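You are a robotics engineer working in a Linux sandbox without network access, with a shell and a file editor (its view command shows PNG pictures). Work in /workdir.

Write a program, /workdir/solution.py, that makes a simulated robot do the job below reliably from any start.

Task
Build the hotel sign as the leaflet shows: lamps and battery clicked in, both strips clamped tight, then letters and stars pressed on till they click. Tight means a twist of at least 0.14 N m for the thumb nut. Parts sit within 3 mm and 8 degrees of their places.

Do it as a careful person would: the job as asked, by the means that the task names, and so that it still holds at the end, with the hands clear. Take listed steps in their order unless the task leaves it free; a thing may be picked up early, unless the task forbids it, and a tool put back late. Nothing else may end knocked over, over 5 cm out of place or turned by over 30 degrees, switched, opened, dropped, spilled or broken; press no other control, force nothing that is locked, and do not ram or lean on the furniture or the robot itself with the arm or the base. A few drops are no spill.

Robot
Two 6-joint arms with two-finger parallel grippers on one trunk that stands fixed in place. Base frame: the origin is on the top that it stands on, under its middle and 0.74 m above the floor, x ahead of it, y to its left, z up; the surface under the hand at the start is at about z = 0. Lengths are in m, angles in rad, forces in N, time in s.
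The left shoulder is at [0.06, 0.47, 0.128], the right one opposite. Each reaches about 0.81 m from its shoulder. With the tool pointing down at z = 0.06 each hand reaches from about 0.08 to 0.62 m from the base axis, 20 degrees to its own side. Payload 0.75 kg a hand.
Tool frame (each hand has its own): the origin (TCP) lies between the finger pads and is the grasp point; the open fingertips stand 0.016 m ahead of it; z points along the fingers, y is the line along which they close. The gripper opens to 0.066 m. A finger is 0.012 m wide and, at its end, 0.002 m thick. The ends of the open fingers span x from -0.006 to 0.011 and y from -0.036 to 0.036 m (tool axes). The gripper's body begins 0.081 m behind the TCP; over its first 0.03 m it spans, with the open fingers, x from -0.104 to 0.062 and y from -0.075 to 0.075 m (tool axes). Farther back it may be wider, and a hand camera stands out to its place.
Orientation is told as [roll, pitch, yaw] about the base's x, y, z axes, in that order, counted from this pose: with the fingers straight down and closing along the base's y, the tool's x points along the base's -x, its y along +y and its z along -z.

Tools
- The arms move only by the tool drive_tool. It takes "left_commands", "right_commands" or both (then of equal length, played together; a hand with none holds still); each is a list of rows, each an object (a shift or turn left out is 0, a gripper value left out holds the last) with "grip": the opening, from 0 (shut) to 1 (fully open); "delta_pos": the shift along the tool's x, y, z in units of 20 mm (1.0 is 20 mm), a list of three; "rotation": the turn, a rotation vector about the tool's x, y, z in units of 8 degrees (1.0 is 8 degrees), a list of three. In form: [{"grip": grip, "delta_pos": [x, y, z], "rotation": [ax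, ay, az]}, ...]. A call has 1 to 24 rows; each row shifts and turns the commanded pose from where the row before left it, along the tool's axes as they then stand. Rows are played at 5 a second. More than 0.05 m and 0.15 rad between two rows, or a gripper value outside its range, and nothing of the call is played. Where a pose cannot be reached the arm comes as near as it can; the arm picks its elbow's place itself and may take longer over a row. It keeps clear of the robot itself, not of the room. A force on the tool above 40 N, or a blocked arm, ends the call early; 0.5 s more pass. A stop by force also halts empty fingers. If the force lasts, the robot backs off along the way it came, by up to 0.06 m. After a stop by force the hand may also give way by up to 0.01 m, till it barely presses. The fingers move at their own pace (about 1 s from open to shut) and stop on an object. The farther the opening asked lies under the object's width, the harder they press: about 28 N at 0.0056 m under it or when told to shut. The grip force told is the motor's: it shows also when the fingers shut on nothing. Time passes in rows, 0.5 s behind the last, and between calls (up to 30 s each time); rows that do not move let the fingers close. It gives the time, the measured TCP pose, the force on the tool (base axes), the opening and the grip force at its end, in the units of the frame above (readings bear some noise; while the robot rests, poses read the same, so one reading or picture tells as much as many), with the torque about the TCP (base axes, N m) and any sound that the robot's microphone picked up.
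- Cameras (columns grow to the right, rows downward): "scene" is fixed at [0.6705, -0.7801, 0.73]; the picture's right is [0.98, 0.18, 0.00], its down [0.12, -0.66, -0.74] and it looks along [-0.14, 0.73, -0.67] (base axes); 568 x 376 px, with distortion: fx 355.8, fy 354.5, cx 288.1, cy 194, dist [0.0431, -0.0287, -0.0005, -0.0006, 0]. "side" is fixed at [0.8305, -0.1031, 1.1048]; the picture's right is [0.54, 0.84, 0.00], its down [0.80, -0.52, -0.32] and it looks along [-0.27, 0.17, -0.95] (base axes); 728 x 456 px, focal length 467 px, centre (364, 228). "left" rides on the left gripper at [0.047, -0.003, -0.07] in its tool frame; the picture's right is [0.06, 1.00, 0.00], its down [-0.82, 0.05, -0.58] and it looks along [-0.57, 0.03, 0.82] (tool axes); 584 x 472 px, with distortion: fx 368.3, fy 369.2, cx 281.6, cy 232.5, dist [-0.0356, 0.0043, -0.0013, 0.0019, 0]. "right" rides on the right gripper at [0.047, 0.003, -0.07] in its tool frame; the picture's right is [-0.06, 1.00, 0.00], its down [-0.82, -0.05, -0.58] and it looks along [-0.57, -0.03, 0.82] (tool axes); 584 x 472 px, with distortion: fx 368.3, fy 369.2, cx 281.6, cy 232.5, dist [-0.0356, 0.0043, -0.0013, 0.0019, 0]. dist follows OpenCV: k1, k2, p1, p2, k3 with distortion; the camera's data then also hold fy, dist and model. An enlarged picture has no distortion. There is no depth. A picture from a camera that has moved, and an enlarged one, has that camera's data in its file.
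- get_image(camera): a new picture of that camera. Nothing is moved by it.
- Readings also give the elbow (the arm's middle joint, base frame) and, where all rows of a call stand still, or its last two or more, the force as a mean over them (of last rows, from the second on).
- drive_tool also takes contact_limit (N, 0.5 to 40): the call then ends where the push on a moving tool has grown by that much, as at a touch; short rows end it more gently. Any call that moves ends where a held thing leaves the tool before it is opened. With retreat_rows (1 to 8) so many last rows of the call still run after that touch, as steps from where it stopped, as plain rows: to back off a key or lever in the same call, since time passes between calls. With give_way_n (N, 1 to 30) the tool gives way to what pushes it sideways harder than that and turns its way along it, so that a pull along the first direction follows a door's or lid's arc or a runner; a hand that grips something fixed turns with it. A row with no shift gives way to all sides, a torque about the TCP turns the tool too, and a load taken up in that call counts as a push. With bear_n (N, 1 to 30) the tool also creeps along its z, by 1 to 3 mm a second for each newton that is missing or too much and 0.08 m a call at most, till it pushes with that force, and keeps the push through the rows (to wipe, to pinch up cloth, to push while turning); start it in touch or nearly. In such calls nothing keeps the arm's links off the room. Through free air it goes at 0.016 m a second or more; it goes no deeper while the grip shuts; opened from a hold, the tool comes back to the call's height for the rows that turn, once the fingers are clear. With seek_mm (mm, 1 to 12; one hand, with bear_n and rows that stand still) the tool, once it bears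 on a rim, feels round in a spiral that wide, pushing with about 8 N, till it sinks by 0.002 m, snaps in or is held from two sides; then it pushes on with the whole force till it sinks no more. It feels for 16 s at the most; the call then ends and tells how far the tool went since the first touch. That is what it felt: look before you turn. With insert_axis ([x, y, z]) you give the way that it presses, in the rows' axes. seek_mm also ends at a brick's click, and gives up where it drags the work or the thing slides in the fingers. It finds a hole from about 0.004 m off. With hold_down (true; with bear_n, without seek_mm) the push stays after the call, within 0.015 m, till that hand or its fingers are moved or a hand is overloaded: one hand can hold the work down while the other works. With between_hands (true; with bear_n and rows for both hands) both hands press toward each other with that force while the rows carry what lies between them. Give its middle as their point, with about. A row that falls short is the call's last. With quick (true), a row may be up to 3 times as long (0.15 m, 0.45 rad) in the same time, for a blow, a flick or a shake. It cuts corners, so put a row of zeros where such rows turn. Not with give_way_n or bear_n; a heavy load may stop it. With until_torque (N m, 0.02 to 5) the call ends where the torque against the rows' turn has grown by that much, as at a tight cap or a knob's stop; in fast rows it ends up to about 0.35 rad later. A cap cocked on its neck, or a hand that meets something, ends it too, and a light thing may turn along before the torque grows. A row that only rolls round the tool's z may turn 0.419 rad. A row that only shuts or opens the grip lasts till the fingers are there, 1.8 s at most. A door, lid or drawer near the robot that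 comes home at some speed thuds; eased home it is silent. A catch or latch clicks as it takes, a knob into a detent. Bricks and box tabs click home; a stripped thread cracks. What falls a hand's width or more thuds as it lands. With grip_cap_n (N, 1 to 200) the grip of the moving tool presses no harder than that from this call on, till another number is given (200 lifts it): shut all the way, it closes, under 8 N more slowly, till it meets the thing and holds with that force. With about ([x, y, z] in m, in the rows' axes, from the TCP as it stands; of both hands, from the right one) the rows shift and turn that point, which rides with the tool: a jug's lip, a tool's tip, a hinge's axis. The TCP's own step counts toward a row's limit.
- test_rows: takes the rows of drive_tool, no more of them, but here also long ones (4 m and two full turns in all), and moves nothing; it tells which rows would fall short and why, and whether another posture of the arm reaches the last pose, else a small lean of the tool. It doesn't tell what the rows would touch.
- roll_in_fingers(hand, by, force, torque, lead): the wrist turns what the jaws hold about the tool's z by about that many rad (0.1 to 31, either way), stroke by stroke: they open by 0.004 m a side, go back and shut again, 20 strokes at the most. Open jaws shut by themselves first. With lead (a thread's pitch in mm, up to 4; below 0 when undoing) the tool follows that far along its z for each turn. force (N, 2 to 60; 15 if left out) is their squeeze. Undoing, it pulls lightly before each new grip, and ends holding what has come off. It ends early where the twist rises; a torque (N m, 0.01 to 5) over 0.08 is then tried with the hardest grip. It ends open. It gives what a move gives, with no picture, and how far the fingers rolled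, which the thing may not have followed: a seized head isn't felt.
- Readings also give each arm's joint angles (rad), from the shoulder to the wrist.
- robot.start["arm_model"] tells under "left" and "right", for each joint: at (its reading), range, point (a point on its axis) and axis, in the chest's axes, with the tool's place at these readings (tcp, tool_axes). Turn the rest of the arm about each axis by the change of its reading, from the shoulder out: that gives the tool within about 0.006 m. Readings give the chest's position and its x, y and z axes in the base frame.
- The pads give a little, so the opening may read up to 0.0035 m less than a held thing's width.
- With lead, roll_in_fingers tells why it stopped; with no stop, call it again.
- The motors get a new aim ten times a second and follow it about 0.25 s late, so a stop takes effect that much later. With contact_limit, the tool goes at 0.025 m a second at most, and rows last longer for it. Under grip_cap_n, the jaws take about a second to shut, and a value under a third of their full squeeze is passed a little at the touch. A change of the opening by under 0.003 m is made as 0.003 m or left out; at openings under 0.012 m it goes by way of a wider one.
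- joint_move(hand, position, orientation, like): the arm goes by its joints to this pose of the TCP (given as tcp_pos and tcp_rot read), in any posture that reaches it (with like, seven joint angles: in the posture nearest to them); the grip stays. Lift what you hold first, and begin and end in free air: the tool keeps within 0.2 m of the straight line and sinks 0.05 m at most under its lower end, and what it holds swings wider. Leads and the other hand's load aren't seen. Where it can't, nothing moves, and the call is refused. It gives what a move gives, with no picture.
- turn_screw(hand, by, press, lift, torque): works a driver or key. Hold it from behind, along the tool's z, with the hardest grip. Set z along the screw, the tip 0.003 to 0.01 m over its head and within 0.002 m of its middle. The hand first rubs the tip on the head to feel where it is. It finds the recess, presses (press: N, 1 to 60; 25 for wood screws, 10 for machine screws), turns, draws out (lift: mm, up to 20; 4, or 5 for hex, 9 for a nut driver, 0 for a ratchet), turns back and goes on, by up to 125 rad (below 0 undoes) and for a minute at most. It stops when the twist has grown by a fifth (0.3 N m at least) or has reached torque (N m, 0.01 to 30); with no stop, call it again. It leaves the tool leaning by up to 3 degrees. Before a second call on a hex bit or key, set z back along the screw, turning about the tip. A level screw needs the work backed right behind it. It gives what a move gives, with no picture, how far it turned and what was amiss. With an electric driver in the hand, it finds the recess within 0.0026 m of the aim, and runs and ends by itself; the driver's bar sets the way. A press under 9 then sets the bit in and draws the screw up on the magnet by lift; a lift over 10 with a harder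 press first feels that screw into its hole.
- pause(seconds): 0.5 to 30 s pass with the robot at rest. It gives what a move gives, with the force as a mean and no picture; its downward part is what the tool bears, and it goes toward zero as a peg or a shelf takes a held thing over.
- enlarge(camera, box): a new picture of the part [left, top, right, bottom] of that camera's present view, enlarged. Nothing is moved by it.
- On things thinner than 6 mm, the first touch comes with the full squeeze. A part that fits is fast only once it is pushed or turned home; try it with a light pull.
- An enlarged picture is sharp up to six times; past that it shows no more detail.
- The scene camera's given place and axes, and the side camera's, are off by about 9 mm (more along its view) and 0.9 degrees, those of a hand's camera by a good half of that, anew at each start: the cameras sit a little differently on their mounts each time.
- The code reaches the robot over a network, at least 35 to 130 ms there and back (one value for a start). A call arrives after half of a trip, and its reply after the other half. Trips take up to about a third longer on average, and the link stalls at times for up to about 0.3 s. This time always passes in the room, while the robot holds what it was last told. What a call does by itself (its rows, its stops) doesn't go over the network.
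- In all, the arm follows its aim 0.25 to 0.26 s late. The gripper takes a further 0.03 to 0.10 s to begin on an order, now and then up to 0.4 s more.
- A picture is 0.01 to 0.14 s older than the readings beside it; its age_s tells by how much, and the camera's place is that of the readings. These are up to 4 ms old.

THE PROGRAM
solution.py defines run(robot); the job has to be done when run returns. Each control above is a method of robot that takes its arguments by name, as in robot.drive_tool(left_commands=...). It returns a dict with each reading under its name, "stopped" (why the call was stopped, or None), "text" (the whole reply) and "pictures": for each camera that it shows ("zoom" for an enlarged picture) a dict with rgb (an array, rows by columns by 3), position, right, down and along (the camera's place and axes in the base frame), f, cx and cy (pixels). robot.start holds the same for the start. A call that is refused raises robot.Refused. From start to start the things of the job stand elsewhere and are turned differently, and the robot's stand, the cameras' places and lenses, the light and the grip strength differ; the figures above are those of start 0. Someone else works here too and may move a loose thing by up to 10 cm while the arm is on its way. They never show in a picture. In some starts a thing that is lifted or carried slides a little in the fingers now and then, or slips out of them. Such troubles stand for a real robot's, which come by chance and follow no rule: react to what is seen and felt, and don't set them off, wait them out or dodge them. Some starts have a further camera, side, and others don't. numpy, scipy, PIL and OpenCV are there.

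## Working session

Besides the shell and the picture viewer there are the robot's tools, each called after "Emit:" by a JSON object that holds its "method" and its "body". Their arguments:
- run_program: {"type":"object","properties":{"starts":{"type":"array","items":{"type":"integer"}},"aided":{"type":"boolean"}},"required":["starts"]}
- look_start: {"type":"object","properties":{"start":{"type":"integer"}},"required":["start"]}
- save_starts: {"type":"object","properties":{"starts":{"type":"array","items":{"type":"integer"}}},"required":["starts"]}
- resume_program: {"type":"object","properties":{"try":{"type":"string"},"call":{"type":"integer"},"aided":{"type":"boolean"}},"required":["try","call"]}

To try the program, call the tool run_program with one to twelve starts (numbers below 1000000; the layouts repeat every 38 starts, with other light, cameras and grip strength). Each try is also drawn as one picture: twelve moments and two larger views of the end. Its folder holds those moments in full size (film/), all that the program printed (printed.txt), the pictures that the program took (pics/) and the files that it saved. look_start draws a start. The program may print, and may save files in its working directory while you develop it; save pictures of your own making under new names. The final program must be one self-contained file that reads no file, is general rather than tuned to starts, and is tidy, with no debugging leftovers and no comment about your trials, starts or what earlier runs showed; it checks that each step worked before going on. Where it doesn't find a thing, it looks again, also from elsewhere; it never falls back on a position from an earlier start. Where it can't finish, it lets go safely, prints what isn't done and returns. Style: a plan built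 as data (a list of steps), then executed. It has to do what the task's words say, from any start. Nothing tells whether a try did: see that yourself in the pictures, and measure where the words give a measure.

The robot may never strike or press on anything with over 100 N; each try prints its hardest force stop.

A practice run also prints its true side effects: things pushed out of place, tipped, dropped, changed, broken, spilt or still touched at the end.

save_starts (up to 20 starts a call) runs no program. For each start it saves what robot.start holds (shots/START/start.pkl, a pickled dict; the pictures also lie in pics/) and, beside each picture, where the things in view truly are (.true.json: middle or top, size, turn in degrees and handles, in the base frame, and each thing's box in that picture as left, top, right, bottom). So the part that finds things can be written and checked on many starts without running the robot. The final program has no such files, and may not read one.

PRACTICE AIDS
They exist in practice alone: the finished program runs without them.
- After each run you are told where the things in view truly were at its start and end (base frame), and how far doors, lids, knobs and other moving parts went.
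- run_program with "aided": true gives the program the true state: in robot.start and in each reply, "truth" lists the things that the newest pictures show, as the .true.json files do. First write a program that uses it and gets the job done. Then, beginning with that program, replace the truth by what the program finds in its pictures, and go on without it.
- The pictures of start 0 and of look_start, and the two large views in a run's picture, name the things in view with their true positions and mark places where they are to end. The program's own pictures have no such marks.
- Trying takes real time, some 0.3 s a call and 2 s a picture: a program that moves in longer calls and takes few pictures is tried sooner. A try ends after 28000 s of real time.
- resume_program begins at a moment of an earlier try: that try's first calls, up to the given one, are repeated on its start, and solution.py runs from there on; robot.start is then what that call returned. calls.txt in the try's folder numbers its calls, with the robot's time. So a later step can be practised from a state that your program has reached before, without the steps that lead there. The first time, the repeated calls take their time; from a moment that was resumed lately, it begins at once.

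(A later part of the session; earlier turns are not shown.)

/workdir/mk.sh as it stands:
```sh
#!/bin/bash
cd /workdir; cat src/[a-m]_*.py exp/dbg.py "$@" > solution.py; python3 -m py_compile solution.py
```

```bash
cd /workdir && cat src/f_world.py src/g_scout.py
```

```text
# ---------------------------------------------------------------- what stands where

AREA = (0.10, 0.80, -0.72, 0.68)
COUNT = {"case": 1, "leaflet": 1, "board": 2, "star strip": 1, "letter strip": 1, "bar": 2,
         "battery": 1, "nut": 2, "lamp": 4, **dict.fromkeys("HOTEL", 1), "star": 3}
SYMMETRY = {"board": 2, "bar": 2, "battery": 2, "lamp": 2, "H": 2, "O": 2, "star": 5, "nut": 6}
LOOKALIKES = {"case": ((0, math.pi),), "star strip": ((0, math.pi), (0.06, 0), (-0.06, 0))}
FURNITURE = ("case", "leaflet", "board")
MARGINS = (1, 2, 4, 7, 11, 14)
LEVEL = spread((3, 3, 1.5), (0.7, 0.7, 4))
TOPPLED = 60 * DEG


def leaning(x, y, yaw):
    """The frame of the leaflet with the middle of its lower edge at x, y."""
    return flat(x, y, 3 * MM, yaw) @ frame(rz(TURN / 4) @ rx(60 * DEG))


def level(T, z=None):
    return flat(*T[:2, 3], T[2, 3] if z is None else z, yaw_of(T))


def grounded(shape, T):
    """Poses of a shape, raised or lowered till its lowest point is at height 0."""
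    return shifted(T, -apply(T, shape.point)[..., 2:].min(-2) * UP)


def beside(cases, point):
    """How far a point lies from the outline of the case in each of these poses."""
    local = ((point - cases[..., None, :3, 3]) @ cases[..., :3, :2])[..., 0, :]
    return np.linalg.norm(np.maximum(np.abs(local) - SHAPES["case"].high, 0), axis=-1)


def stances_of(kind, fold=1):
    """The turns in which a part stands firmly on its side, its top facing along -y; of those that
    are alike by this fold of symmetry, only one."""
    shape, angles = SHAPES[kind], {}
    middle = np.argwhere(shape.height > 0).mean(0)[::-1] * shape.CELL + shape.corner
    for a, b, out in shape.sides(cv2.convexHull(shape.solids[0][0].astype(np.float32))[:, 0]):
        if min((middle - a) @ unit(b - a), (b - middle) @ unit(b - a)) > 3 * MM:
            angle = math.atan2(-out[0], -out[1])
            angles[round(angle / DEG) % (360 // fold)] = angle
    return rx(TURN / 4) @ rz(np.array(list(angles.values())))


def lies_of(kind):
    """How a thing may be turned after a fall."""
    fold = SYMMETRY.get(kind, 1)
    if kind == "nut":
        return [rx(TURN / 4)]
    rolls = np.array((40,) if kind in SOCKETS else (40, 90) if kind == "bar" else (25, 48)) * DEG
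    rolls = np.r_[rolls, -rolls] if fold % 2 else rolls
    lies = [*rx(rolls), *ry(rolls), *([*stances_of(kind, fold), DOWN] if kind in SOCKETS else [])]
    return [lie for lie in lies if np.ptp(SHAPES[kind].point @ lie[2]) < 0.056]


class Thing:
    def __init__(self, kind, pose):
        self.kind, self.pose, self.origin, self.shape, self.misses = kind, pose, pose, HANDLED[kind], 0

    @property
    def middle(self):
        return apply(self.pose, UP * self.shape.top / 2)

    def hull(self, view):
        return cv2.convexHull(view.pixels(self.shape.point, self.pose).astype(np.float32))


class Relief:
    """The height of everything on the table, on a grid of 1 mm, widened by each of the margins."""

    STEP = 0.25 * MM

    def __init__(self, things):
        self.corner = np.array(AREA[::2])
        size = np.round((np.array(AREA[1::2]) - self.corner) / MM).astype(int)
        height = np.zeros(size[::-1], np.float32)
        for thing in things:
            T, shape = thing.pose, thing.shape
            if tilt_of(T) < 5 * DEG:
                M = np.c_[T[:2, :2] * shape.CELL, T[:2, :2] @ shape.corner + T[:2, 3] - self.corner] / MM
                layer = cv2.warpAffine(shape.height, M, tuple(size), flags=cv2.INTER_NEAREST, borderValue=-1)
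                np.maximum(height, layer + np.float32(T[2, 3]), out=height)
            elif thing.kind != "leaflet":
                P = apply(T, shape.point)
                hull = cv2.convexHull(np.round((P[:, :2] - self.corner) / MM).astype(np.int32))
                np.maximum(height, cv2.fillConvexPoly(np.zeros_like(height), hull, P[:, 2].max()), out=height)
        height = cv2.convertScaleAbs(height, alpha=1 / self.STEP)
        self.maps = np.array([height] + [cv2.dilate(height, disc(r)) for r in MARGINS])
        self.leaflets = [inv(t.pose) for t in things if t.kind == "leaflet"]

    def height(self, P, margin=-1):
        j, i = np.moveaxis(np.round((P[..., :2] - self.corner) / MM).astype(int), -1, 0)
        return self.STEP * self.maps[margin + 1, i.clip(0, self.maps.shape[1] - 1), j.clip(0, self.maps.shape[2] - 1)]

    def from_leaflet(self, P):
        gap = np.full(P.shape[:-1], np.inf)
        for T in self.leaflets:
            local = apply(T, P)
            gap = np.minimum(gap, np.linalg.norm(local - local.clip((-0.21, 0, -0.01), (0.21, 0.297, 0)), axis=-1))
        return gap

    def gaps(self, hand, T, opening):
        """How far the gripper stays above the table's things, with three margins, and how far
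        gripper and arm stay from the leaflet."""
        points, finger, margin = GRIPPER
        P = apply(T, points) + finger * (T[:, :3, 1] * np.reshape(opening, (-1, 1)) / 2)[:, None]
        bottom = P[..., 2] - np.take(MARGINS, margin) * 0.4 * MM
        over = [(bottom - self.height(P, np.minimum(margin + k, 5))).min(-1) for k in range(3)]
        middles, radii = hand.spheres(hand.ik(T))
        beside = np.minimum(self.from_leaflet(P).min(-1) - 5 * MM, (self.from_leaflet(middles) - radii).min(-1))
        return over, beside

    def cost(self, hand, T, opening, wary=6 * MM):
        """How awkward each of these poses of the tool is; infinite where it can't be taken."""
        shape = T.shape[:-2]
        T, opening = T.reshape(-1, 4, 4), np.broadcast_to(opening, shape).ravel()
        cost = hand.strain(T)
        reached = np.flatnonzero(np.isfinite(cost))
        for part in (reached[i:i + 300] for i in range(0, len(reached), 300)):
            over, beside = self.gaps(hand, T[part], opening[part])
            extra = 0.5 * (over[1] < -MM) + 0.3 * (over[2] < -MM) + 40 * np.maximum(wary + 0.015 - beside, 0)
            cost[part] += np.where((over[0] < -MM) | (beside < wary), np.inf, extra)
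        return cost.reshape(shape)


class World:
    def __init__(self):
        self.things, self.built, self.reliefs = [], [], {}

    def of(self, kind):
        return [t for t in self.things if t.kind == kind]

    def build(self, built):
        """Note which parts are on the case, each with its seat."""
        self.built, shape = built, case_shape()
        for kind, seat in built:
            shape.add(SHAPES[kind], seat, round(seat[1, 3] / MM / ROW) * (kind not in ("lamp", "battery")))
            for part, x in BORNE.get(kind, ()):
                for pin in np.add(SOCKETS[part], (x, seat[1, 3] / MM)):
                    shape.solid(ring(*pin, 4 if part == "star" else 2.5), RIM + STRIP + 7)
        self.of("case")[0].shape = shape.done()

    def mark_tray(self):
        """The board that the strips lie on has rails."""
        for board in self.of("board"):
            for strip in self.of("star strip"):
                x, y, _ = apply(inv(board.pose), strip.pose[:3, 3])
                if abs(x) < 0.15 and abs(y) < 0.125 and board.shape is not TRAY:
                    board.shape, board.pose = TRAY, board.pose @ flat(0, 0, 0, math.pi * (y > 0))

    def within(self, P):
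        """Whether points lie in the working area, which ends with the boards. Other things may lie beyond."""
        middles = [t.pose[1, 3] for t in self.of("board")] + [-0.25, 0.25]
        return (P[..., 0] > 0.24) & (P[..., 1] > min(middles) - 0.08) & (P[..., 1] < max(middles) + 0.12)

    def relief(self, *without):
        things = [t for t in self.things if t not in without]
        key = tuple((t.shape, t.pose.round(3).tobytes()) for t in things)
        relief = self.reliefs.pop(key, None) or Relief(things)
        self.reliefs = dict(list(self.reliefs.items())[-3:] + [(key, relief)])
        return relief

    def ground(self):
        return self.relief(*(t for t in self.things if t.kind not in FURNITURE))

    def floor(self, kind, T):
        """The height at which a thing of this kind comes to lie at T."""
        if kind in FURNITURE:
            return 0.0
        P = apply(T, SHAPES[kind].point)
        return float(np.percentile(self.ground().height(P if kind in RAILED else (P + 3 * T[:3, 3]) / 4), 97))

    def settle(self, view, kind, T, cov):
        """Fit a loose thing that is near T as one that lies level, or else tilted or on its side."""
        shape = SHAPES[kind]
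        if kind == "leaflet":
            return view.track(shape, T, cov + spread(2, 1))
        pivot, eye = flat(0, 0, -shape.top), view.camera[:3, 3]
        ray = apply(T, UP * shape.top / 2) + UP * shape.top / 2 - eye
        flip = FLIPS[kind] if kind in FLIPS and T[2, 2] < -0.85 else np.eye(4)
        rest = level(T @ flip)
        for _ in range(2):
            z = self.floor(kind, rest)
            rest = flat(*(eye + ray * (z + shape.top - eye[2]) / ray[2])[:2], z, yaw_of(rest))
        fit = view.track(shape, rest @ flip, carry(cov + carry(LEVEL, pivot), flip), 2)
        tilted = tilt_of(T) > 5 * DEG
        if kind in FURNITURE or not 0.25 * (not tilted) <= fit.support < (0.75 if kind in STRIPS else 0.9):
            return fit
        others, tilting = [], spread((2, 2, 3), (*np.minimum(0.6 / shape.high[::-1], 12), 4))
        if tilt_of(T) > TOPPLED:
            others.append(view.track(shape, T, carry(cov + LEVEL, inv(level(T)) @ T), 3))
        else:
            if tilted or fit.support < 0.7 or self.uneven(kind, fit.pose):
                others += [view.track(shape, S, cov + carry(tilting, pivot), 3) for S in [fit.pose] + [T] * tilted]
            for k in (-1, 1) * (kind in ("lamp", "battery")):
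                roll = frame(rx(k * TURN / 4), (0, k * shape.top / 2, shape.high[1]))
                others.append(view.track(shape, level(fit.pose, z) @ roll, carry(cov + LEVEL + spread(2, 0), roll), 3))
        others = [f for f in others
                  if f.evidence > 1.15 * fit.evidence and tilt_of(f.pose) > 5 * DEG and f.pose[2, 3] > -5 * MM]
        return max(others, key=lambda f: f.support + 0.04 * f.pose[:3, 2] @ T[:3, 2], default=fit)

    def uneven(self, kind, T):
        """Whether there is an edge or another thing here that a thing could be propped on."""
        size = norm(SHAPES[kind].high)
        others = (t for t in self.things if t.kind not in FURNITURE)
        beside = any(0.012 < norm(t.pose[:2, 3] - T[:2, 3]) < size + min(norm(t.shape.high), 0.03) for t in others)
        return beside or np.ptp(self.ground().height(apply(T, SHAPES[kind].point * 1.4))) > 2 * MM

    def guesses(self, view, kind, shape=None, fallen=False):
        """Places in a picture where a thing of this kind may be, each with a score."""
        shape = shape or SHAPES[kind]
        if kind == "leaflet":
            plans = (Plan(view, leaning(x, 0, a * DEG), (-0.6, 0.6, -0.15, 0.4), 4 * MM)
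                     for x, a in zip(*every((0.26, 0.29, 0.32, 0.35, 0.38), (-14, 0, 14))))
            found = [g for plan in plans for g in plan.search(shape, 0, np.arange(-9, 10, 3) * DEG, 1, 100)]
            return [(s, leaning(*(T[:3, 3] - T[:3, 1] * (T[2, 3] - 3 * MM) / T[2, 1])[:2], yaw_of(T) - TURN / 4))
                    for s, T in sorted(found, key=lambda g: -g[0])[:3]]
        radius, span = norm(shape.high - shape.low) / 2, TURN / (1 if fallen else SYMMETRY.get(kind, 1))
        cell, points = (1.5 * MM, 50) if radius < 0.1 else (4 * MM, 110)
        yaws = np.linspace(0, span, math.ceil(span * radius / (2.5 * cell)), endpoint=False)
        if fallen:
            return [g for z in (13 * MM, 36 * MM) for lie in lies_of(kind)
                    for g in view.plan(z, AREA, cell).search(shape, lie[2, 2] * shape.top / 2, yaws, 2, points, lie)]
        z, height = {"case": (14 * MM, 14 * MM), "board": (6 * MM, 6 * MM)}.get(kind, (19 * MM, shape.top))
        return view.plan(z, AREA, cell).search(shape, height, yaws, 8, points)

    def find(self, views, wanted, doubt=spread(0, 0), anywhere=False):
        """Look in these pictures for so many more things of each kind, and note them. What may lie
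        anywhere may have fallen, also onto the case."""
        guesses, kinds = [], [kind for kind in wanted if wanted[kind] > 0]
        for view in views:
            view.seeming = self.lookalikes(view, kinds) if anywhere else []
            guesses += [(score, kind, fallen, view, T) for kind in kinds for fallen in range(1 + anywhere)
                        for score, T in self.guesses(view, kind, fallen=fallen)
                        if score > 0.3 and not self.taken(view, kind, T, anywhere)]
            view.plans.clear()
        fits, tried = [], Counter()
        for score, kind, fallen, view, T in sorted(guesses, key=lambda g: -g[0]):
            if tried[kind, fallen] < 4 + 3 * wanted[kind]:
                tried[kind, fallen] += 1
                fit = self.settle(view, kind, T, doubt + fallen * spread(4, 2))
                for x, yaw in () if fallen and fit.support < 0.55 else LOOKALIKES.get(kind, ()):
                    other = self.settle(view, kind, fit.pose @ flat(x, 0, 0, yaw), doubt)
                    fit = other if other.support > fit.support and other.evidence > 0.7 * fit.evidence else fit
                whole = fit.share > 0.3 if kind in FURNITURE else fit.share > 0.6 and not self.sunk(kind, fit.pose)
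                if fit.support > 0.6 and whole:
                    fits.append((fit.support * min(fit.share, 1) ** 0.35 * fit.evidence ** 0.15, kind, view, fit))
        wanted, found = dict(wanted), []
        for _, kind, view, fit in sorted(fits, key=lambda f: -f[0]):
            if wanted[kind] > 0 and not self.taken(view, kind, fit.pose, anywhere):
                wanted[kind] -= 1
                found.append(Thing(kind, fit.pose))
                self.things.append(found[-1])
        return found

    def verify(self, views, thing):
        """Correct the pose of a loose thing from a picture, or forget the thing if it doesn't show there."""
        for view in views:
            fit = self.settle(view, thing.kind, thing.pose, spread((4, 4, 2.5), (0.5, 0.5, 2)))
            if fit.support > 0.55 and fit.share > 0.2:
                thing.pose = self.facing(view, thing.kind, fit)
                return True
        self.things.remove(thing)
        return False

    @staticmethod
    def facing(view, kind, fit):
        """The pose of a fit or the same turned upside down, as the sockets that show or don't show tell."""
        T = fit.pose
        rising = T[:3, 2] @ unit(view.camera[:3, 3] - T[:3, 3])
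        if kind not in SOCKETS or abs(rising) < 0.45:
            return T
        turned = view.track(SHAPES[kind], T @ FLIPS[kind], spread(3, 5))
        under, over = (turned, fit) if rising > 0 else (fit, turned)
        radii = (1.5, 6.5) if kind == "star" else (0.9, 3.8)
        P = np.array([[ring(x, y, radius) for radius in radii] for x, y in SOCKETS[kind]]) * MM
        uv = view.pixels(P @ np.eye(2, 3), under.pose)
        uv = uv[view.usable(uv).all((1, 2))]
        if not len(uv):
            return T
        hole, face = view.sample(uv).max(-1).swapaxes(0, 1)
        darkness = np.median(hole, 1) / np.maximum(np.percentile(face, 20, 1), 1)
        likely = under.support > over.support + 0.1 and darkness.min() < 0.85
        return (under if darkness.max() < (0.96 if likely else 0.85) else over).pose

    def stood(self, thing, R):
        """The pose of a thing that stands where it is, but turned like this."""
        T = grounded(thing.shape, frame(R, thing.middle - R[:, 2] * thing.shape.top / 2))
        return shifted(T, UP * self.floor(thing.kind, T))

    def drop(self, thing):
        """Note that a thing that was let go has fallen onto the side that was nearest to level."""
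        R = thing.pose[:3, :3]
        ups = np.vstack([UP, -UP, stances_of(thing.kind)[:, 2]])
        up = ups[np.argmax(ups @ R[2])]
        for _ in range(2):
            R = rexp(np.cross(R @ up, UP)) @ R
        thing.pose = self.stood(thing, R)

    def doubtful(self, view):
        """The loose things that a picture should show but doesn't."""
        shown = [t for t in self.things if t.kind not in ("case", "leaflet") and view.looks_down_on(t.middle)
                 and view.usable(view.pixels(t.shape.point, t.pose)).mean() > (0.4 if t.kind == "board" else 0.8)]
        return [t for t in shown if self.settle(view, t.kind, t.pose, spread(2, 2)).support < 0.55]

    def sunk(self, kind, T):
        """Whether a thing at T would be inside the table, the case or a part that is built in."""
        shape = SHAPES[kind]
        P = apply(T, shape.point - 2 * MM * (shape.face + shape.other))
        return T[2, 3] < -8 * MM or np.mean(self.ground().height(P) - P[:, 2] > 4 * MM) > 0.4

    def lookalikes(self, view, kinds):
        """What seem to be loose things of these kinds on the case: those that are built in, and bare prints."""
        case = self.of("case")[0]
        things = [Thing(kind, case.pose @ seat) for kind, seat in self.built if kind in kinds]
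        prints = [(kind, seat @ flat(x * MM, 0, STRIP * MM)) for base, seat in self.built
                  for kind, x in BORNE.get(base, ()) if kind in kinds]
        seen = prints and view.track(case.shape, case.pose, spread((3, 3, 1), (0.5, 0.5, 1)))
        for kind, place in prints:
            fit = view.fit(PRINTS[kind], seen.pose @ place, spread((0.8, 0.8, 0.3), (0.2, 0.2, 0.5)), (3, 2))
            if seen.support < 0.5 or fit.share < 0.7 or fit.support > 0.72:
                things.append(Thing(kind, case.pose @ above(place, -SHAPES[kind].top)))
        return things

    def taken(self, view, kind, T, anywhere):
        """Whether something known already shows where this thing would be, or the room behind the table."""
        uv = tuple(view.pixels(UP * SHAPES[kind].top, T))
        if kind in ("case", "leaflet"):
            return False
        if kind == "board":
            return any(norm(t.pose[:3, 3] - T[:3, 3]) < 0.25 for t in self.things if t.kind in ("board", "case"))
        others = [t for t in self.things if t.kind != "board" and not (anywhere and t.kind == "case")]
        others += [t for t in view.seeming if t.kind == kind]
        covered = any(cv2.pointPolygonTest(t.hull(view), uv, True) > -4 for t in others)
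        return covered or not view.looks_down_on(T[:3, 3])


# ---------------------------------------------------------------- getting about and looking round

class Trouble(Exception):
    """Something did not go as it should; the step may be tried again."""


class OutOfReach(Trouble):
    """The case has to stand elsewhere for this step."""


# Views of the case (distance, slant, turn), and of each side of the table (x, y, distance).
CASE_VIEWS = ((0.25, 30, 0.9), (0.22, 45, 0), (0.25, 30, -0.9), (0.3, 15, 1.6), (0.3, 15, -1.6))
LOOKOUTS = ((0.52, 0.30, 0.42), (0.60, 0.18, 0.30), (0.60, 0.40, 0.30), (0.53, 0.50, 0.33), (0.40, 0.38, 0.30),
            (0.40, 0.14, 0.30))


class Scout:
    """Moves the hands through free air and keeps the picture of the world up to date."""

    def __init__(self, robot):
        self.robot, self.world = robot, World()
        self.hands = self.left, self.right = Hand(robot, "left"), Hand(robot, "right")
        self.calibration = Calibration(self.hands)
        self.expected = dict(COUNT)

    @property
    def case(self):
        return self.world.of("case")[0]

    def missing(self, *kinds):
        return {kind: self.expected[kind] - len(self.world.of(kind)) for kind in kinds or self.expected}

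    # moving

    def headroom(self, hand, path):
        """The least room that a hand and its load have along a path of joint angles."""
        relief = self.world.relief(hand.load)
        q = np.vstack([np.linspace(a, b, 4 + int(14 * np.abs(b - a).max())) for a, b in zip(path, path[1:])])
        T = hand.fk(q + hand.error)
        over, beside = relief.gaps(hand, T, hand.width)
        room = np.minimum(over[2] - 0.012, beside - 0.006)
        if hand.load:
            P = apply(T @ hand.hold, hand.load.shape.point[::7])
            room = np.minimum(room, np.minimum(P[..., 2] - relief.height(P, 5), relief.from_leaflet(P)).min(-1) - 0.012)
        return room.min() - min(room[0], room[-1], 0)

    def travel(self, hand, T):
        """Take a hand to T by its joints, raising the arm on the way as far as is needed."""
        for other in self.hands:
            if other is not hand:
                self.park(other)
        self.swing(hand, T)

    def swing(self, hand, T):
        self.rise(hand)
        start, goal, paths = hand.q, hand.joints_for(T), []
        for lift in (0, 0.08, 0.16, 0.3, 0.5):
            up = np.array([0, -lift, 0, 0, 0, 0])
            paths += [[start, goal]] if not lift else [[start, goal + up, goal], [start, start + up, goal],
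                                                        [start, start + up, goal + up, goal]]
        for q in max(paths, key=lambda path: min(self.headroom(hand, path), -1e-4))[1:]:
            q, hand.parked = np.clip(q, LOW, HIGH), False
            if hand.jump(q + hand.lag.mean(0))["stopped"] and norm(hand.q - q) > 0.1:
                raise Trouble(f"the arm was stopped on its way: {hand.reply['stopped']}")

    def rise(self, hand, height=CLEAR):
        start, way = hand.pose, height - hand.tip[2]
        if way > 0.008:
            hand.glide(above(start, min(way, 0.03)), above(start, way))

    def park(self, hand):
        if not hand.parked:
            self.swing(hand, tool_at((0.37, 0.45 * hand.side, 0.22), hand.side * -0.3))
            hand.parked = True

    # looking

    def viewpoint(self, hand, point, distance, slant=0.0, heading=None):
        """A pose from which the hand's camera has this point in its view."""
        yaw, lean, far = every(np.arange(24) * 15 * DEG, np.arange(-30, 41, 5) * DEG, (1, 1.2, 1.5, 1.9))
        T = tool_at((0, 0, 0), yaw, lean)
        camera = T @ hand.mount
        ray = camera[:, :3, :3] @ unit(np.array([0, -0.1, 1]))
        T = shifted(T, np.asarray(point) - (distance * far)[:, None] * ray - camera[:, :3, 3])
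        cost = 3 * np.abs(np.arccos(-ray[:, 2]) - slant) + 4 * (far - 1) + 0.2 * np.abs(hand.ik(T) - hand.q).max(1)
        cost += 0.4 * self.world.relief().cost(hand, T, OPEN, 0.025) + 3 * (lean < -16 * DEG)
        cost += np.where(apply(T, TIP[None])[:, 0, 2] < CLEAR, np.inf, 0)
        if heading is not None:
            cost += 2 * np.abs(wrap(yaw - heading))
        return T[cost.argmin()] if np.isfinite(cost.min()) else None

    def peek(self, hand, point, distance, slant=0.0, heading=None):
        """Go and take a picture of a point; a list with that picture, or an empty one."""
        T = self.viewpoint(hand, point, distance, slant, heading)
        if T is None:
            return []
        self.travel(hand, T)
        hand.spread()
        return [hand.look()]

    def see_case(self, hand, view, doubt=spread((3, 3, 0.5), (0.3, 0.3, 1)), moved=1.5, anew=True):
        """Find the case in a picture, anew if it isn't where it was, and learn from it. It may have
        been moved by about so many mm."""
        case = self.case
        for thing in self.world.things:
            if thing.kind in STRIPS and thing is not hand.load and beside(case.pose, thing.middle) < 0.05:
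                view.hide(thing.hull(view))
        unsure = self.calibration.unsure(hand, case.pose)
        fit = view.track(case.shape, case.pose, doubt + unsure)
        if anew and fit.support < 0.62:
            starts = [case.pose] + [T for _, T in self.world.guesses(view, case.kind, case.shape)[:3]]
            starts += [T @ flat(0, 0, 0, math.pi) for T in starts[1:]]
            wide = spread((8, 8, 1), (0.3, 0.3, 3)) + unsure
            fits = [view.track(case.shape, level(T, 0), wide) for T in starts]
            other = max(fits, key=lambda f: f.support * f.share ** 0.3)
            fit = other if other.support > max(fit.support + 0.08, 0.6) else fit
        if fit.support < (0.5 if anew else 0.38):
            return None
        seen = self.calibration.learn(hand, view, fit, moved)
        case.pose = level(seen, 0)
        return seen

    def calibrate(self, hand):
        heading = math.atan2(*(self.case.pose[:3, 3] - hand.shoulder)[1::-1])
        seen = 0
        for distance, slant, turn in CASE_VIEWS:
            if seen < 3:
                for view in self.peek(hand, self.case.pose[:3, 3], distance, slant * DEG, heading + turn * hand.side):
                    seen += self.see_case(hand, view, moved=0) is not None
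        if seen < 2:
            raise Trouble(f"the {hand.name} hand's camera can't make out the case")

    def find_case(self):
        for hand in (self.right, self.left):
            for y in (-0.04, -0.16, 0.08):
                for view in self.peek(hand, (0.52, y, 0), 0.36, 20 * DEG):
                    if self.world.find([view], {"case": 1}, spread((5, 5, 8), (4, 4, 0))):
                        return self.see_case(hand, view, spread(8, 3))
        raise Trouble("the case is nowhere to be seen")

    def find_leaflet(self, hand):
        """The arms pass close over the leaflet's corners, so its place has to be known well."""
        world = self.world
        rough = world.of("leaflet")
        middle = np.mean([apply(t.pose, (0, 0.06, 0)) for t in rough], 0)
        for shift in (0, 0.12, -0.12):
            views = self.peek(hand, middle + (0, shift, 0), 0.36, 15 * DEG)
            if world.find(views, {"leaflet": 1}, spread((10, 4, 4), 1.5)):
                world.things = [t for t in world.things if t not in rough]
                return

    def find_all(self, views, anywhere=False):
        world = self.world
        for view in views:
            for leaflet in world.of("leaflet"):
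                view.hide(leaflet.hull(view))
        world.find(views, self.missing("board"), spread((3, 3, 1), 1))
        world.find(views, self.missing(*STRIPS), spread((3, 3, 8), 0), anywhere)
        world.mark_tray()
        world.find(views, {kind: n for kind, n in self.missing().items() if kind not in FURNITURE}, anywhere=anywhere)

    def nearer(self, point):
        return min(self.hands, key=lambda hand: norm(point - hand.shoulder))

    def confirm(self, thing):
        """Look at a thing from near by; tells whether it is there."""
        distance = 0.15 + norm(thing.shape.high)
        return self.world.verify(self.peek(self.nearer(thing.middle), thing.middle, distance, 20 * DEG), thing)

    def seek(self, place, distance, slant, anywhere):
        """Look at a place for missing things. What is no longer seen there, or is seen anew, gets a closer look."""
        world = self.world
        for view in self.peek(self.nearer(place), place, distance, slant):
            for thing in world.doubtful(view) if anywhere else ():
                self.confirm(thing)
            known = list(world.things)
            self.find_all([view], anywhere)
            for thing in [t for t in world.things if t not in known]:
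                self.confirm(thing)

    def hunt(self, kind, near, tries, anywhere):
        """Look for a missing thing from ever more places, beginning with those near a point."""
        places = [np.r_[near[:2], 0]] + list(stack(*every((0.3, 0.42, 0.54, 0.66), np.arange(-0.54, 0.55, 0.12)), 0))
        for k, place in enumerate(sorted(places, key=lambda p: norm(p - places[0]))[:tries]):
            if self.missing(kind)[kind] > 0:
                self.seek(place, 0.25, 27 * DEG * (k % 2), anywhere)

    def home(self, kind):
        """The middle of the board on which a kind is handed out."""
        kin = [t.origin[:3, 3] for t in self.world.things if (t.kind in ON_TRAY) == (kind in ON_TRAY)]
        places = [t.pose[:3, 3] for t in self.world.of("board")] or [self.case.pose[:3, 3]]
        return max(places, key=lambda place: sum(norm(p - place) < 0.18 for p in kin))

    def survey(self):
        world = self.world
        world.things.clear()
        if not world.find([View(self.robot.start["pictures"]["scene"])], {"leaflet": 1}, spread((12, 8, 8), 2)):
            world.things += [Thing("leaflet", leaning(x, y, 0)) for x in (0.29, 0.35) for y in (-0.17, 0.17)]
        self.find_case()
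        views = []
        for hand in (self.right, self.left):
            self.calibrate(hand)
            if hand is self.right:
                self.find_leaflet(hand)
            views += [view for x, y, distance in LOOKOUTS for view in self.peek(hand, (x, y * hand.side, 0), distance)]
        self.find_all(views)
        for kind in self.expected:
            if kind not in FURNITURE:
                self.hunt(kind, self.home(kind), 10, False)
```

```bash
cd /workdir && ./mk.sh exp/none.py && cat src/[a-m]_*.py | awk 'length>120' | wc -l
```

```text
0
```

Emit:
{"method": "run_program", "body": {"starts": [61,62,64,65,69,71,76,87]}}

```text
start 61: the program ran to its end; ended at 1568 s after 1168 calls; force stops 1, the hardest at 42 N; side effects: none; picture: runs/038_start61/film.png
truly, at the start (base frame, m): light box case middle [0.531, -0.078, 0.024], turned 16.0 degrees; letter strip middle [0.53, -0.443, 0.022], turned 180.0 degrees; star strip middle [0.53, -0.525, 0.022], turned 180.0 degrees; clamp bar middle [0.46, -0.379, 0.02], turned 90.0 degrees; clamp bar middle [0.428, -0.32, 0.019], turned -90.0 degrees; lamp module middle [0.389, 0.092, 0.013], turned -166.0 degrees; lamp module middle [0.375, 0.235, 0.011], turned -161.0 degrees; lamp module middle [0.443, 0.307, 0.013], turned 138.0 degrees; lamp module middle [0.517, 0.329, 0.011], turned -64.0 degrees; battery pack middle [0.569, -0.342, 0.014], turned 136.0 degrees; thumb nut middle [0.65, -0.38, 0.013], turned 90.0 degrees; thumb nut middle [0.664, -0.337, 0.013], turned -137.0 degrees; h-shaped letter middle [0.567, 0.195, 0.013], turned 90.0 degrees; o-shaped letter middle [0.642, 0.115, 0.013], turned 90.0 degrees; t-shaped letter middle [0.642, 0.275, 0.013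], turned 90.0 degrees; e-shaped letter middle [0.535, 0.143, 0.013], turned 3.0 degrees
truly, at the end (base frame, m): light box case middle [0.385, -0.076, 0.024], turned -92.0 degrees; letter strip middle [0.35, -0.074, 0.028], turned -92.0 degrees; star strip middle [0.42, -0.077, 0.028], turned -92.0 degrees; clamp bar middle [0.391, 0.055, 0.031], turned 88.0 degrees; clamp bar middle [0.38, -0.207, 0.031], turned 88.0 degrees; lamp module middle [0.421, -0.047, 0.013], turned -92.0 degrees; lamp module middle [0.354, 0.001, 0.013], turned -93.0 degrees; lamp module middle [0.351, -0.075, 0.013], turned 88.0 degrees; lamp module middle [0.347, -0.15, 0.013], turned 87.0 degrees; battery pack middle [0.418, -0.139, 0.014], turned -92.0 degrees; thumb nut middle [0.391, 0.055, 0.042], turned 176.0 degrees; thumb nut middle [0.38, -0.207, 0.042], turned 82.0 degrees; h-shaped letter middle [0.354, 0.017, 0.034], turned 88.0 degrees; o-shaped letter middle [0.352, -0.028, 0.034], turned 88.0 degrees; t-shaped letter middle [0.35, -0.074, 0.034], turned -92.0 degrees; e-shaped letter middle [0.349, -0.12, 0.034], turned -92.0 degrees
lay on a clamp bar: the bar isn't where it was
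The thumb nut is tight; the wrist read a twist of 0.40 N m.
The thumb nut is tight; the wrist read a twist of 0.37 N m.
press on the star: the star has slipped
DONE

start 62: the program ran to its end; ended at 1554 s after 1132 calls; force stops 0; side effects: none; picture: runs/038_start62/film.png
truly, at the start (base frame, m): light box case middle [0.556, -0.152, 0.024], turned 15.0 degrees; letter strip middle [0.53, -0.443, 0.022], turned 180.0 degrees; star strip middle [0.53, -0.525, 0.022], turned 180.0 degrees; clamp bar middle [0.46, -0.379, 0.02], turned 90.0 degrees; clamp bar middle [0.46, -0.327, 0.02], turned 90.0 degrees; lamp module middle [0.377, 0.144, 0.012], turned 73.0 degrees; lamp module middle [0.427, 0.329, 0.01], turned 169.0 degrees; lamp module middle [0.351, 0.314, 0.007], turned -36.0 degrees; lamp module middle [0.51, 0.311, 0.013], turned 120.0 degrees; battery pack middle [0.585, -0.355, 0.014], turned 90.0 degrees; thumb nut middle [0.65, -0.38, 0.013], turned 90.0 degrees; thumb nut middle [0.671, -0.34, 0.013], turned 8.0 degrees; h-shaped letter middle [0.567, 0.195, 0.013], turned 90.0 degrees; o-shaped letter middle [0.65, 0.104, 0.013], turned 150.0 degrees; t-shaped letter middle [0.642, 0.275, 0.013], turned 90.0 degrees; e-shaped letter middle [0.69, 0.327, 0.011], turned 88.0 degrees
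truly, at the end (base frame, m): light box case middle [0.408, -0.079, 0.024], turned 97.0 degrees; letter strip middle [0.443, -0.075, 0.028], turned 97.0 degrees; star strip middle [0.373, -0.084, 0.028], turned 98.0 degrees; clamp bar middle [0.392, 0.05, 0.031], turned 98.0 degrees; clamp bar middle [0.425, -0.209, 0.031], turned 98.0 degrees; lamp module middle [0.443, -0.075, 0.013], turned 98.0 degrees; lamp module middle [0.377, -0.114, 0.013], turned 97.0 degrees; lamp module middle [0.453, -0.15, 0.013], turned -82.0 degrees; lamp module middle [0.433, 0.0, 0.013], turned -83.0 degrees; battery pack middle [0.365, -0.023, 0.014], turned 98.0 degrees; thumb nut middle [0.425, -0.209, 0.042], turned -170.0 degrees; thumb nut middle [0.391, 0.05, 0.042], turned 97.0 degrees; h-shaped letter middle [0.455, -0.166, 0.034], turned -83.0 degrees; o-shaped letter middle [0.449, -0.12, 0.034], turned -82.0 degrees; t-shaped letter middle [0.443, -0.075, 0.034], turned 98.0 degrees; e-shaped letter middle [0.437, -0.029, 0.034], turned 97.0 degrees
The thumb nut is tight; the wrist read a twist of 0.28 N m.
The thumb nut is tight; the wrist read a twist of 0.41 N m.
DONE

start 64: the program ran to its end; ended at 1591 s after 1257 calls; force stops 0; side effects: none; picture: runs/038_start64/film.png
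truly, at the start (base frame, m): light box case middle [0.517, -0.085, 0.024], turned 2.0 degrees; letter strip middle [0.53, -0.443, 0.022], turned 180.0 degrees; star strip middle [0.53, -0.525, 0.022], turned 180.0 degrees; clamp bar middle [0.46, -0.379, 0.02], turned 90.0 degrees; clamp bar middle [0.46, -0.327, 0.02], turned 90.0 degrees; lamp module middle [0.428, 0.128, 0.013], turned -62.0 degrees; lamp module middle [0.441, 0.303, 0.013], turned -103.0 degrees; lamp module middle [0.482, 0.327, 0.011], turned 97.0 degrees; lamp module middle [0.373, 0.242, 0.011], turned -74.0 degrees; battery pack middle [0.601, -0.371, 0.014], turned -95.0 degrees; thumb nut middle [0.542, -0.392, 0.013], turned -97.0 degrees; thumb nut middle [0.643, -0.362, 0.013], turned 173.0 degrees; h-shaped letter middle [0.576, 0.223, 0.013], turned 99.0 degrees; o-shaped letter middle [0.654, 0.1, 0.013], turned -142.0 degrees; t-shaped letter middle [0.652, 0.25, 0.013], turned -86.0 degrees; e-shaped letter middle [0.566, 0.166, 0.013], turned 60.0 degrees
truly, at the end (base frame, m): light box case middle [0.41, -0.07, 0.024], turned 88.0 degrees; letter strip middle [0.444, -0.071, 0.028], turned 88.0 degrees; star strip middle [0.375, -0.069, 0.028], turned 88.0 degrees; clamp bar middle [0.414, 0.061, 0.031], turned -92.0 degrees; clamp bar middle [0.406, -0.201, 0.031], turned 89.0 degrees; lamp module middle [0.374, -0.099, 0.013], turned -92.0 degrees; lamp module middle [0.445, -0.071, 0.013], turned 88.0 degrees; lamp module middle [0.442, -0.147, 0.013], turned -92.0 degrees; lamp module middle [0.447, 0.004, 0.013], turned 88.0 degrees; battery pack middle [0.377, -0.007, 0.014], turned -92.0 degrees; thumb nut middle [0.406, -0.201, 0.042], turned -44.0 degrees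; thumb nut middle [0.414, 0.061, 0.042], turned -44.0 degrees; h-shaped letter middle [0.442, -0.163, 0.034], turned -92.0 degrees; o-shaped letter middle [0.443, -0.117, 0.034], turned 88.0 degrees; t-shaped letter middle [0.444, -0.071, 0.034], turned 88.0 degrees; e-shaped letter middle [0.446, -0.025, 0.034], turned 88.0 degrees
click in a lamp: the lamp isn't where it was
The thumb nut is tight; the wrist read a twist of 0.46 N m.
The thumb nut is tight; the wrist read a twist of 0.37 N m.
DONE

start 65: the program ran to its end; ended at 1417 s after 1059 calls; force stops 0; side effects: none; picture: runs/038_start65/film.png
truly, at the start (base frame, m): light box case middle [0.548, 0.084, 0.024], turned 175.0 degrees; letter strip middle [0.53, -0.293, 0.022], turned 180.0 degrees; star strip middle [0.53, -0.375, 0.022], turned 180.0 degrees; clamp bar middle [0.428, -0.224, 0.019], turned 88.0 degrees; clamp bar middle [0.46, -0.177, 0.02], turned 90.0 degrees; lamp module middle [0.539, 0.21, 0.011], turned -105.0 degrees; lamp module middle [0.445, 0.359, 0.013], turned 101.0 degrees; lamp module middle [0.392, 0.348, 0.013], turned -31.0 degrees; lamp module middle [0.348, 0.409, 0.007], turned -2.0 degrees; battery pack middle [0.565, -0.172, 0.014], turned 161.0 degrees; thumb nut middle [0.65, -0.23, 0.013], turned 90.0 degrees; thumb nut middle [0.65, -0.178, 0.013], turned 90.0 degrees; h-shaped letter middle [0.603, 0.355, 0.013], turned 38.0 degrees; o-shaped letter middle [0.67, 0.28, 0.013], turned 7.0 degrees; t-shaped letter middle [0.642, 0.425, 0.013], turned 90.0 degrees; e-shaped letter middle [0.538, 0.317, 0.013], turned -8.0 degrees
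truly, at the end (base frame, m): light box case middle [0.444, 0.066, 0.024], turned -92.0 degrees; letter strip middle [0.409, 0.067, 0.028], turned -92.0 degrees; star strip middle [0.479, 0.065, 0.028], turned -92.0 degrees; clamp bar middle [0.44, -0.064, 0.031], turned -92.0 degrees; clamp bar middle [0.447, 0.196, 0.031], turned 88.0 degrees; lamp module middle [0.48, 0.095, 0.013], turned -92.0 degrees; lamp module middle [0.411, 0.143, 0.013], turned -92.0 degrees; lamp module middle [0.406, -0.009, 0.013], turned 88.0 degrees; lamp module middle [0.409, 0.067, 0.013], turned 88.0 degrees; battery pack middle [0.477, 0.003, 0.014], turned 88.0 degrees; thumb nut middle [0.448, 0.197, 0.042], turned 83.0 degrees; thumb nut middle [0.44, -0.065, 0.042], turned 151.0 degrees; h-shaped letter middle [0.411, 0.159, 0.034], turned -92.0 degrees; o-shaped letter middle [0.41, 0.113, 0.034], turned -92.0 degrees; t-shaped letter middle [0.409, 0.067, 0.034], turned -92.0 degrees; e-shaped letter middle [0.407, 0.021, 0.034], turned -92.0 degrees
The thumb nut is tight; the wrist read a twist of 0.32 N m.
The thumb nut is tight; the wrist read a twist of 0.39 N m.
press on the star: the star has slipped
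DONE

start 69: the program ran to its end; ended at 1388 s after 981 calls; force stops 0; side effects: none; picture: runs/038_start69/film.png
truly, at the start (base frame, m): light box case middle [0.53, -0.161, 0.024], turned -15.0 degrees; letter strip middle [0.53, -0.443, 0.022], turned 180.0 degrees; star strip middle [0.53, -0.525, 0.022], turned 180.0 degrees; clamp bar middle [0.444, -0.369, 0.02], turned -92.0 degrees; clamp bar middle [0.46, -0.327, 0.02], turned 90.0 degrees; lamp module middle [0.401, 0.142, 0.013], turned 17.0 degrees; lamp module middle [0.469, 0.29, 0.013], turned 126.0 degrees; lamp module middle [0.395, 0.306, 0.013], turned 101.0 degrees; lamp module middle [0.341, 0.253, 0.007], turned 162.0 degrees; battery pack middle [0.585, -0.355, 0.014], turned 90.0 degrees; thumb nut middle [0.674, -0.38, 0.013], turned 1.0 degrees; thumb nut middle [0.626, -0.375, 0.013], turned 115.0 degrees; h-shaped letter middle [0.563, 0.207, 0.013], turned -25.0 degrees; o-shaped letter middle [0.644, 0.062, 0.012], turned -16.0 degrees; t-shaped letter middle [0.646, 0.3, 0.013], turned 36.0 degrees; e-shaped letter middle [0.547, 0.117, 0.013], turned -18.0 degrees
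truly, at the end (base frame, m): light box case middle [0.382, -0.101, 0.024], turned -78.0 degrees; letter strip middle [0.348, -0.108, 0.028], turned -78.0 degrees; star strip middle [0.417, -0.094, 0.028], turned -78.0 degrees; clamp bar middle [0.355, 0.027, 0.031], turned -78.0 degrees; clamp bar middle [0.408, -0.229, 0.031], turned -78.0 degrees; lamp module middle [0.347, -0.108, 0.013], turned -78.0 degrees; lamp module middle [0.332, -0.034, 0.013], turned -78.0 degrees; lamp module middle [0.41, -0.065, 0.013], turned -78.0 degrees; lamp module middle [0.363, -0.183, 0.013], turned -78.0 degrees; battery pack middle [0.429, -0.155, 0.014], turned -78.0 degrees; thumb nut middle [0.409, -0.229, 0.042], turned -68.0 degrees; thumb nut middle [0.355, 0.027, 0.042], turned -132.0 degrees; h-shaped letter middle [0.329, -0.018, 0.034], turned 102.0 degrees; o-shaped letter middle [0.338, -0.063, 0.034], turned -78.0 degrees; t-shaped letter middle [0.348, -0.108, 0.034], turned -79.0 degrees; e-shaped letter middle [0.357, -0.153, 0.034], turned -78.0 degrees
click in a lamp: the lamp isn't where it was
The thumb nut is tight; the wrist read a twist of 0.31 N m.
The thumb nut is tight; the wrist read a twist of 0.35 N m.
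DONE

start 71: the program ran to its end; ended at 1794 s after 1329 calls; force stops 1, the hardest at 43 N; side effects: none; picture: runs/038_start71/film.png
truly, at the start (base frame, m): light box case middle [0.537, -0.093, 0.024], turned -15.0 degrees; letter strip middle [0.53, -0.443, 0.022], turned 180.0 degrees; star strip middle [0.53, -0.525, 0.022], turned 180.0 degrees; clamp bar middle [0.46, -0.379, 0.02], turned 90.0 degrees; clamp bar middle [0.429, -0.343, 0.019], turned 90.0 degrees; lamp module middle [0.454, 0.172, 0.013], turned -128.0 degrees; lamp module middle [0.342, 0.247, 0.007], turned 97.0 degrees; lamp module middle [0.397, 0.236, 0.013], turned -105.0 degrees; lamp module middle [0.348, 0.326, 0.007], turned -54.0 degrees; battery pack middle [0.56, -0.331, 0.014], turned 126.0 degrees; thumb nut middle [0.631, -0.388, 0.013], turned 135.0 degrees; thumb nut middle [0.65, -0.328, 0.013], turned 90.0 degrees; h-shaped letter middle [0.567, 0.195, 0.013], turned 90.0 degrees; o-shaped letter middle [0.643, 0.061, 0.011], turned -130.0 degrees; t-shaped letter middle [0.601, 0.298, 0.013], turned -158.0 degrees; e-shaped letter middle [0.419, 0.061, 0.011], turned 5.0 degrees
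truly, at the end (base frame, m): light box case middle [0.494, -0.095, 0.024], turned -96.0 degrees; letter strip middle [0.459, -0.092, 0.028], turned -96.0 degrees; star strip middle [0.529, -0.098, 0.028], turned -95.0 degrees; clamp bar middle [0.481, -0.225, 0.031], turned -96.0 degrees; clamp bar middle [0.507, 0.035, 0.031], turned -95.0 degrees; lamp module middle [0.452, -0.167, 0.013], turned 85.0 degrees; lamp module middle [0.532, -0.068, 0.013], turned -95.0 degrees; lamp module middle [0.466, -0.016, 0.014], turned 85.0 degrees; lamp module middle [0.46, -0.091, 0.013], turned 85.0 degrees; battery pack middle [0.523, -0.16, 0.014], turned 84.0 degrees; thumb nut middle [0.507, 0.036, 0.042], turned -15.0 degrees; thumb nut middle [0.482, -0.225, 0.042], turned -63.0 degrees; h-shaped letter middle [0.468, 0.0, 0.034], turned 85.0 degrees; o-shaped letter middle [0.463, -0.046, 0.034], turned -96.0 degrees; t-shaped letter middle [0.459, -0.092, 0.034], turned -95.0 degrees; e-shaped letter middle [0.455, -0.138, 0.034], turned -96.0 degrees
tighten that nut: no hand can turn the nut where it is
The thumb nut is tight; the wrist read a twist of 0.30 N m.
tighten that nut: no hand can turn the nut where it is
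The thumb nut is tight; the wrist read a twist of 0.29 N m.
press on the star: the star has slipped
press on the star: the star has slipped
DONE

start 76: the program ran to its end; ended at 1474 s after 1115 calls; force stops 1, the hardest at 40 N; side effects: none; picture: runs/038_start76/film.png
truly, at the start (base frame, m): light box case middle [0.547, 0.026, 0.024], turned 162.0 degrees; letter strip middle [0.53, -0.343, 0.022], turned 180.0 degrees; star strip middle [0.53, -0.425, 0.022], turned 180.0 degrees; clamp bar middle [0.46, -0.279, 0.02], turned 90.0 degrees; clamp bar middle [0.46, -0.227, 0.02], turned 90.0 degrees; lamp module middle [0.469, 0.162, 0.01], turned -167.0 degrees; lamp module middle [0.35, 0.291, 0.007], turned -51.0 degrees; lamp module middle [0.504, 0.389, 0.013], turned -68.0 degrees; lamp module middle [0.343, 0.384, 0.007], turned 113.0 degrees; battery pack middle [0.585, -0.255, 0.014], turned 90.0 degrees; thumb nut middle [0.65, -0.28, 0.013], turned 90.0 degrees; thumb nut middle [0.65, -0.228, 0.013], turned 90.0 degrees; h-shaped letter middle [0.628, 0.43, 0.011], turned -15.0 degrees; o-shaped letter middle [0.683, 0.166, 0.011], turned 69.0 degrees; t-shaped letter middle [0.588, 0.37, 0.013], turned 90.0 degrees; e-shaped letter middle [0.57, 0.177, 0.013], turned -61.0 degrees
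truly, at the end (base frame, m): light box case middle [0.447, 0.0, 0.024], turned -101.0 degrees; letter strip middle [0.413, 0.006, 0.028], turned -102.0 degrees; star strip middle [0.481, -0.007, 0.028], turned -102.0 degrees; clamp bar middle [0.474, 0.128, 0.031], turned -101.0 degrees; clamp bar middle [0.422, -0.128, 0.031], turned -101.0 degrees; lamp module middle [0.487, 0.023, 0.013], turned 79.0 degrees; lamp module middle [0.398, -0.067, 0.013], turned -102.0 degrees; lamp module middle [0.428, 0.081, 0.013], turned -102.0 degrees; lamp module middle [0.413, 0.007, 0.013], turned 79.0 degrees; battery pack middle [0.469, -0.068, 0.014], turned 78.0 degrees; thumb nut middle [0.473, 0.128, 0.042], turned 106.0 degrees; thumb nut middle [0.421, -0.128, 0.042], turned 109.0 degrees; h-shaped letter middle [0.432, 0.097, 0.034], turned 78.0 degrees; o-shaped letter middle [0.422, 0.051, 0.034], turned -102.0 degrees; t-shaped letter middle [0.413, 0.006, 0.034], turned -102.0 degrees; e-shaped letter middle [0.404, -0.039, 0.034], turned -102.0 degrees
The thumb nut is tight; the wrist read a twist of 0.35 N m.
The thumb nut is tight; the wrist read a twist of 0.35 N m.
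press on the star: the arm was stopped on its way: stopped in row 24 (left hand): the held thing left the tool; the commanded pose is now the measured one
DONE

start 87: the program ran to its end; ended at 1381 s after 1041 calls; force stops 0; side effects: none; picture: runs/038_start87/film.png
truly, at the start (base frame, m): light box case middle [0.529, -0.011, 0.024], turned -27.0 degrees; letter strip middle [0.53, -0.293, 0.022], turned 180.0 degrees; star strip middle [0.53, -0.375, 0.022], turned 180.0 degrees; clamp bar middle [0.46, -0.229, 0.02], turned 90.0 degrees; clamp bar middle [0.46, -0.177, 0.02], turned 90.0 degrees; lamp module middle [0.378, 0.261, 0.012], turned 179.0 degrees; lamp module middle [0.461, 0.345, 0.013], turned 90.0 degrees; lamp module middle [0.399, 0.453, 0.013], turned 59.0 degrees; lamp module middle [0.492, 0.425, 0.013], turned 90.0 degrees; battery pack middle [0.559, -0.2, 0.014], turned 2.0 degrees; thumb nut middle [0.64, -0.222, 0.013], turned -25.0 degrees; thumb nut middle [0.65, -0.178, 0.013], turned 90.0 degrees; h-shaped letter middle [0.571, 0.451, 0.013], turned 12.0 degrees; o-shaped letter middle [0.642, 0.25, 0.013], turned 16.0 degrees; t-shaped letter middle [0.648, 0.474, 0.012], turned 90.0 degrees; e-shaped letter middle [0.479, 0.273, 0.013], turned -51.0 degrees
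truly, at the end (base frame, m): light box case middle [0.413, 0.049, 0.024], turned -90.0 degrees; letter strip middle [0.378, 0.05, 0.028], turned -90.0 degrees; star strip middle [0.447, 0.049, 0.028], turned -91.0 degrees; clamp bar middle [0.412, -0.081, 0.031], turned -90.0 degrees; clamp bar middle [0.414, 0.18, 0.031], turned -91.0 degrees; lamp module middle [0.378, 0.05, 0.013], turned -91.0 degrees; lamp module middle [0.377, -0.026, 0.013], turned 90.0 degrees; lamp module middle [0.448, 0.079, 0.013], turned 89.0 degrees; lamp module middle [0.378, 0.126, 0.013], turned -90.0 degrees; battery pack middle [0.447, -0.013, 0.014], turned -90.0 degrees; thumb nut middle [0.414, 0.18, 0.042], turned -136.0 degrees; thumb nut middle [0.412, -0.082, 0.042], turned 0.0 degrees; h-shaped letter middle [0.379, 0.142, 0.034], turned 90.0 degrees; o-shaped letter middle [0.379, 0.096, 0.034], turned -91.0 degrees; t-shaped letter middle [0.378, 0.05, 0.034], turned -91.0 degrees; e-shaped letter middle [0.378, 0.004, 0.034], turned -91.0 degrees
set the case within reach: the fingers met something on their way down
The thumb nut is tight; the wrist read a twist of 0.39 N m.
The thumb nut is tight; the wrist read a twist of 0.34 N m.
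press on the star: the star has slipped
press on the star: the arm was stopped on its way: stopped (left hand): the held thing left the tool; the commanded pose is now the measured one
DONE
```

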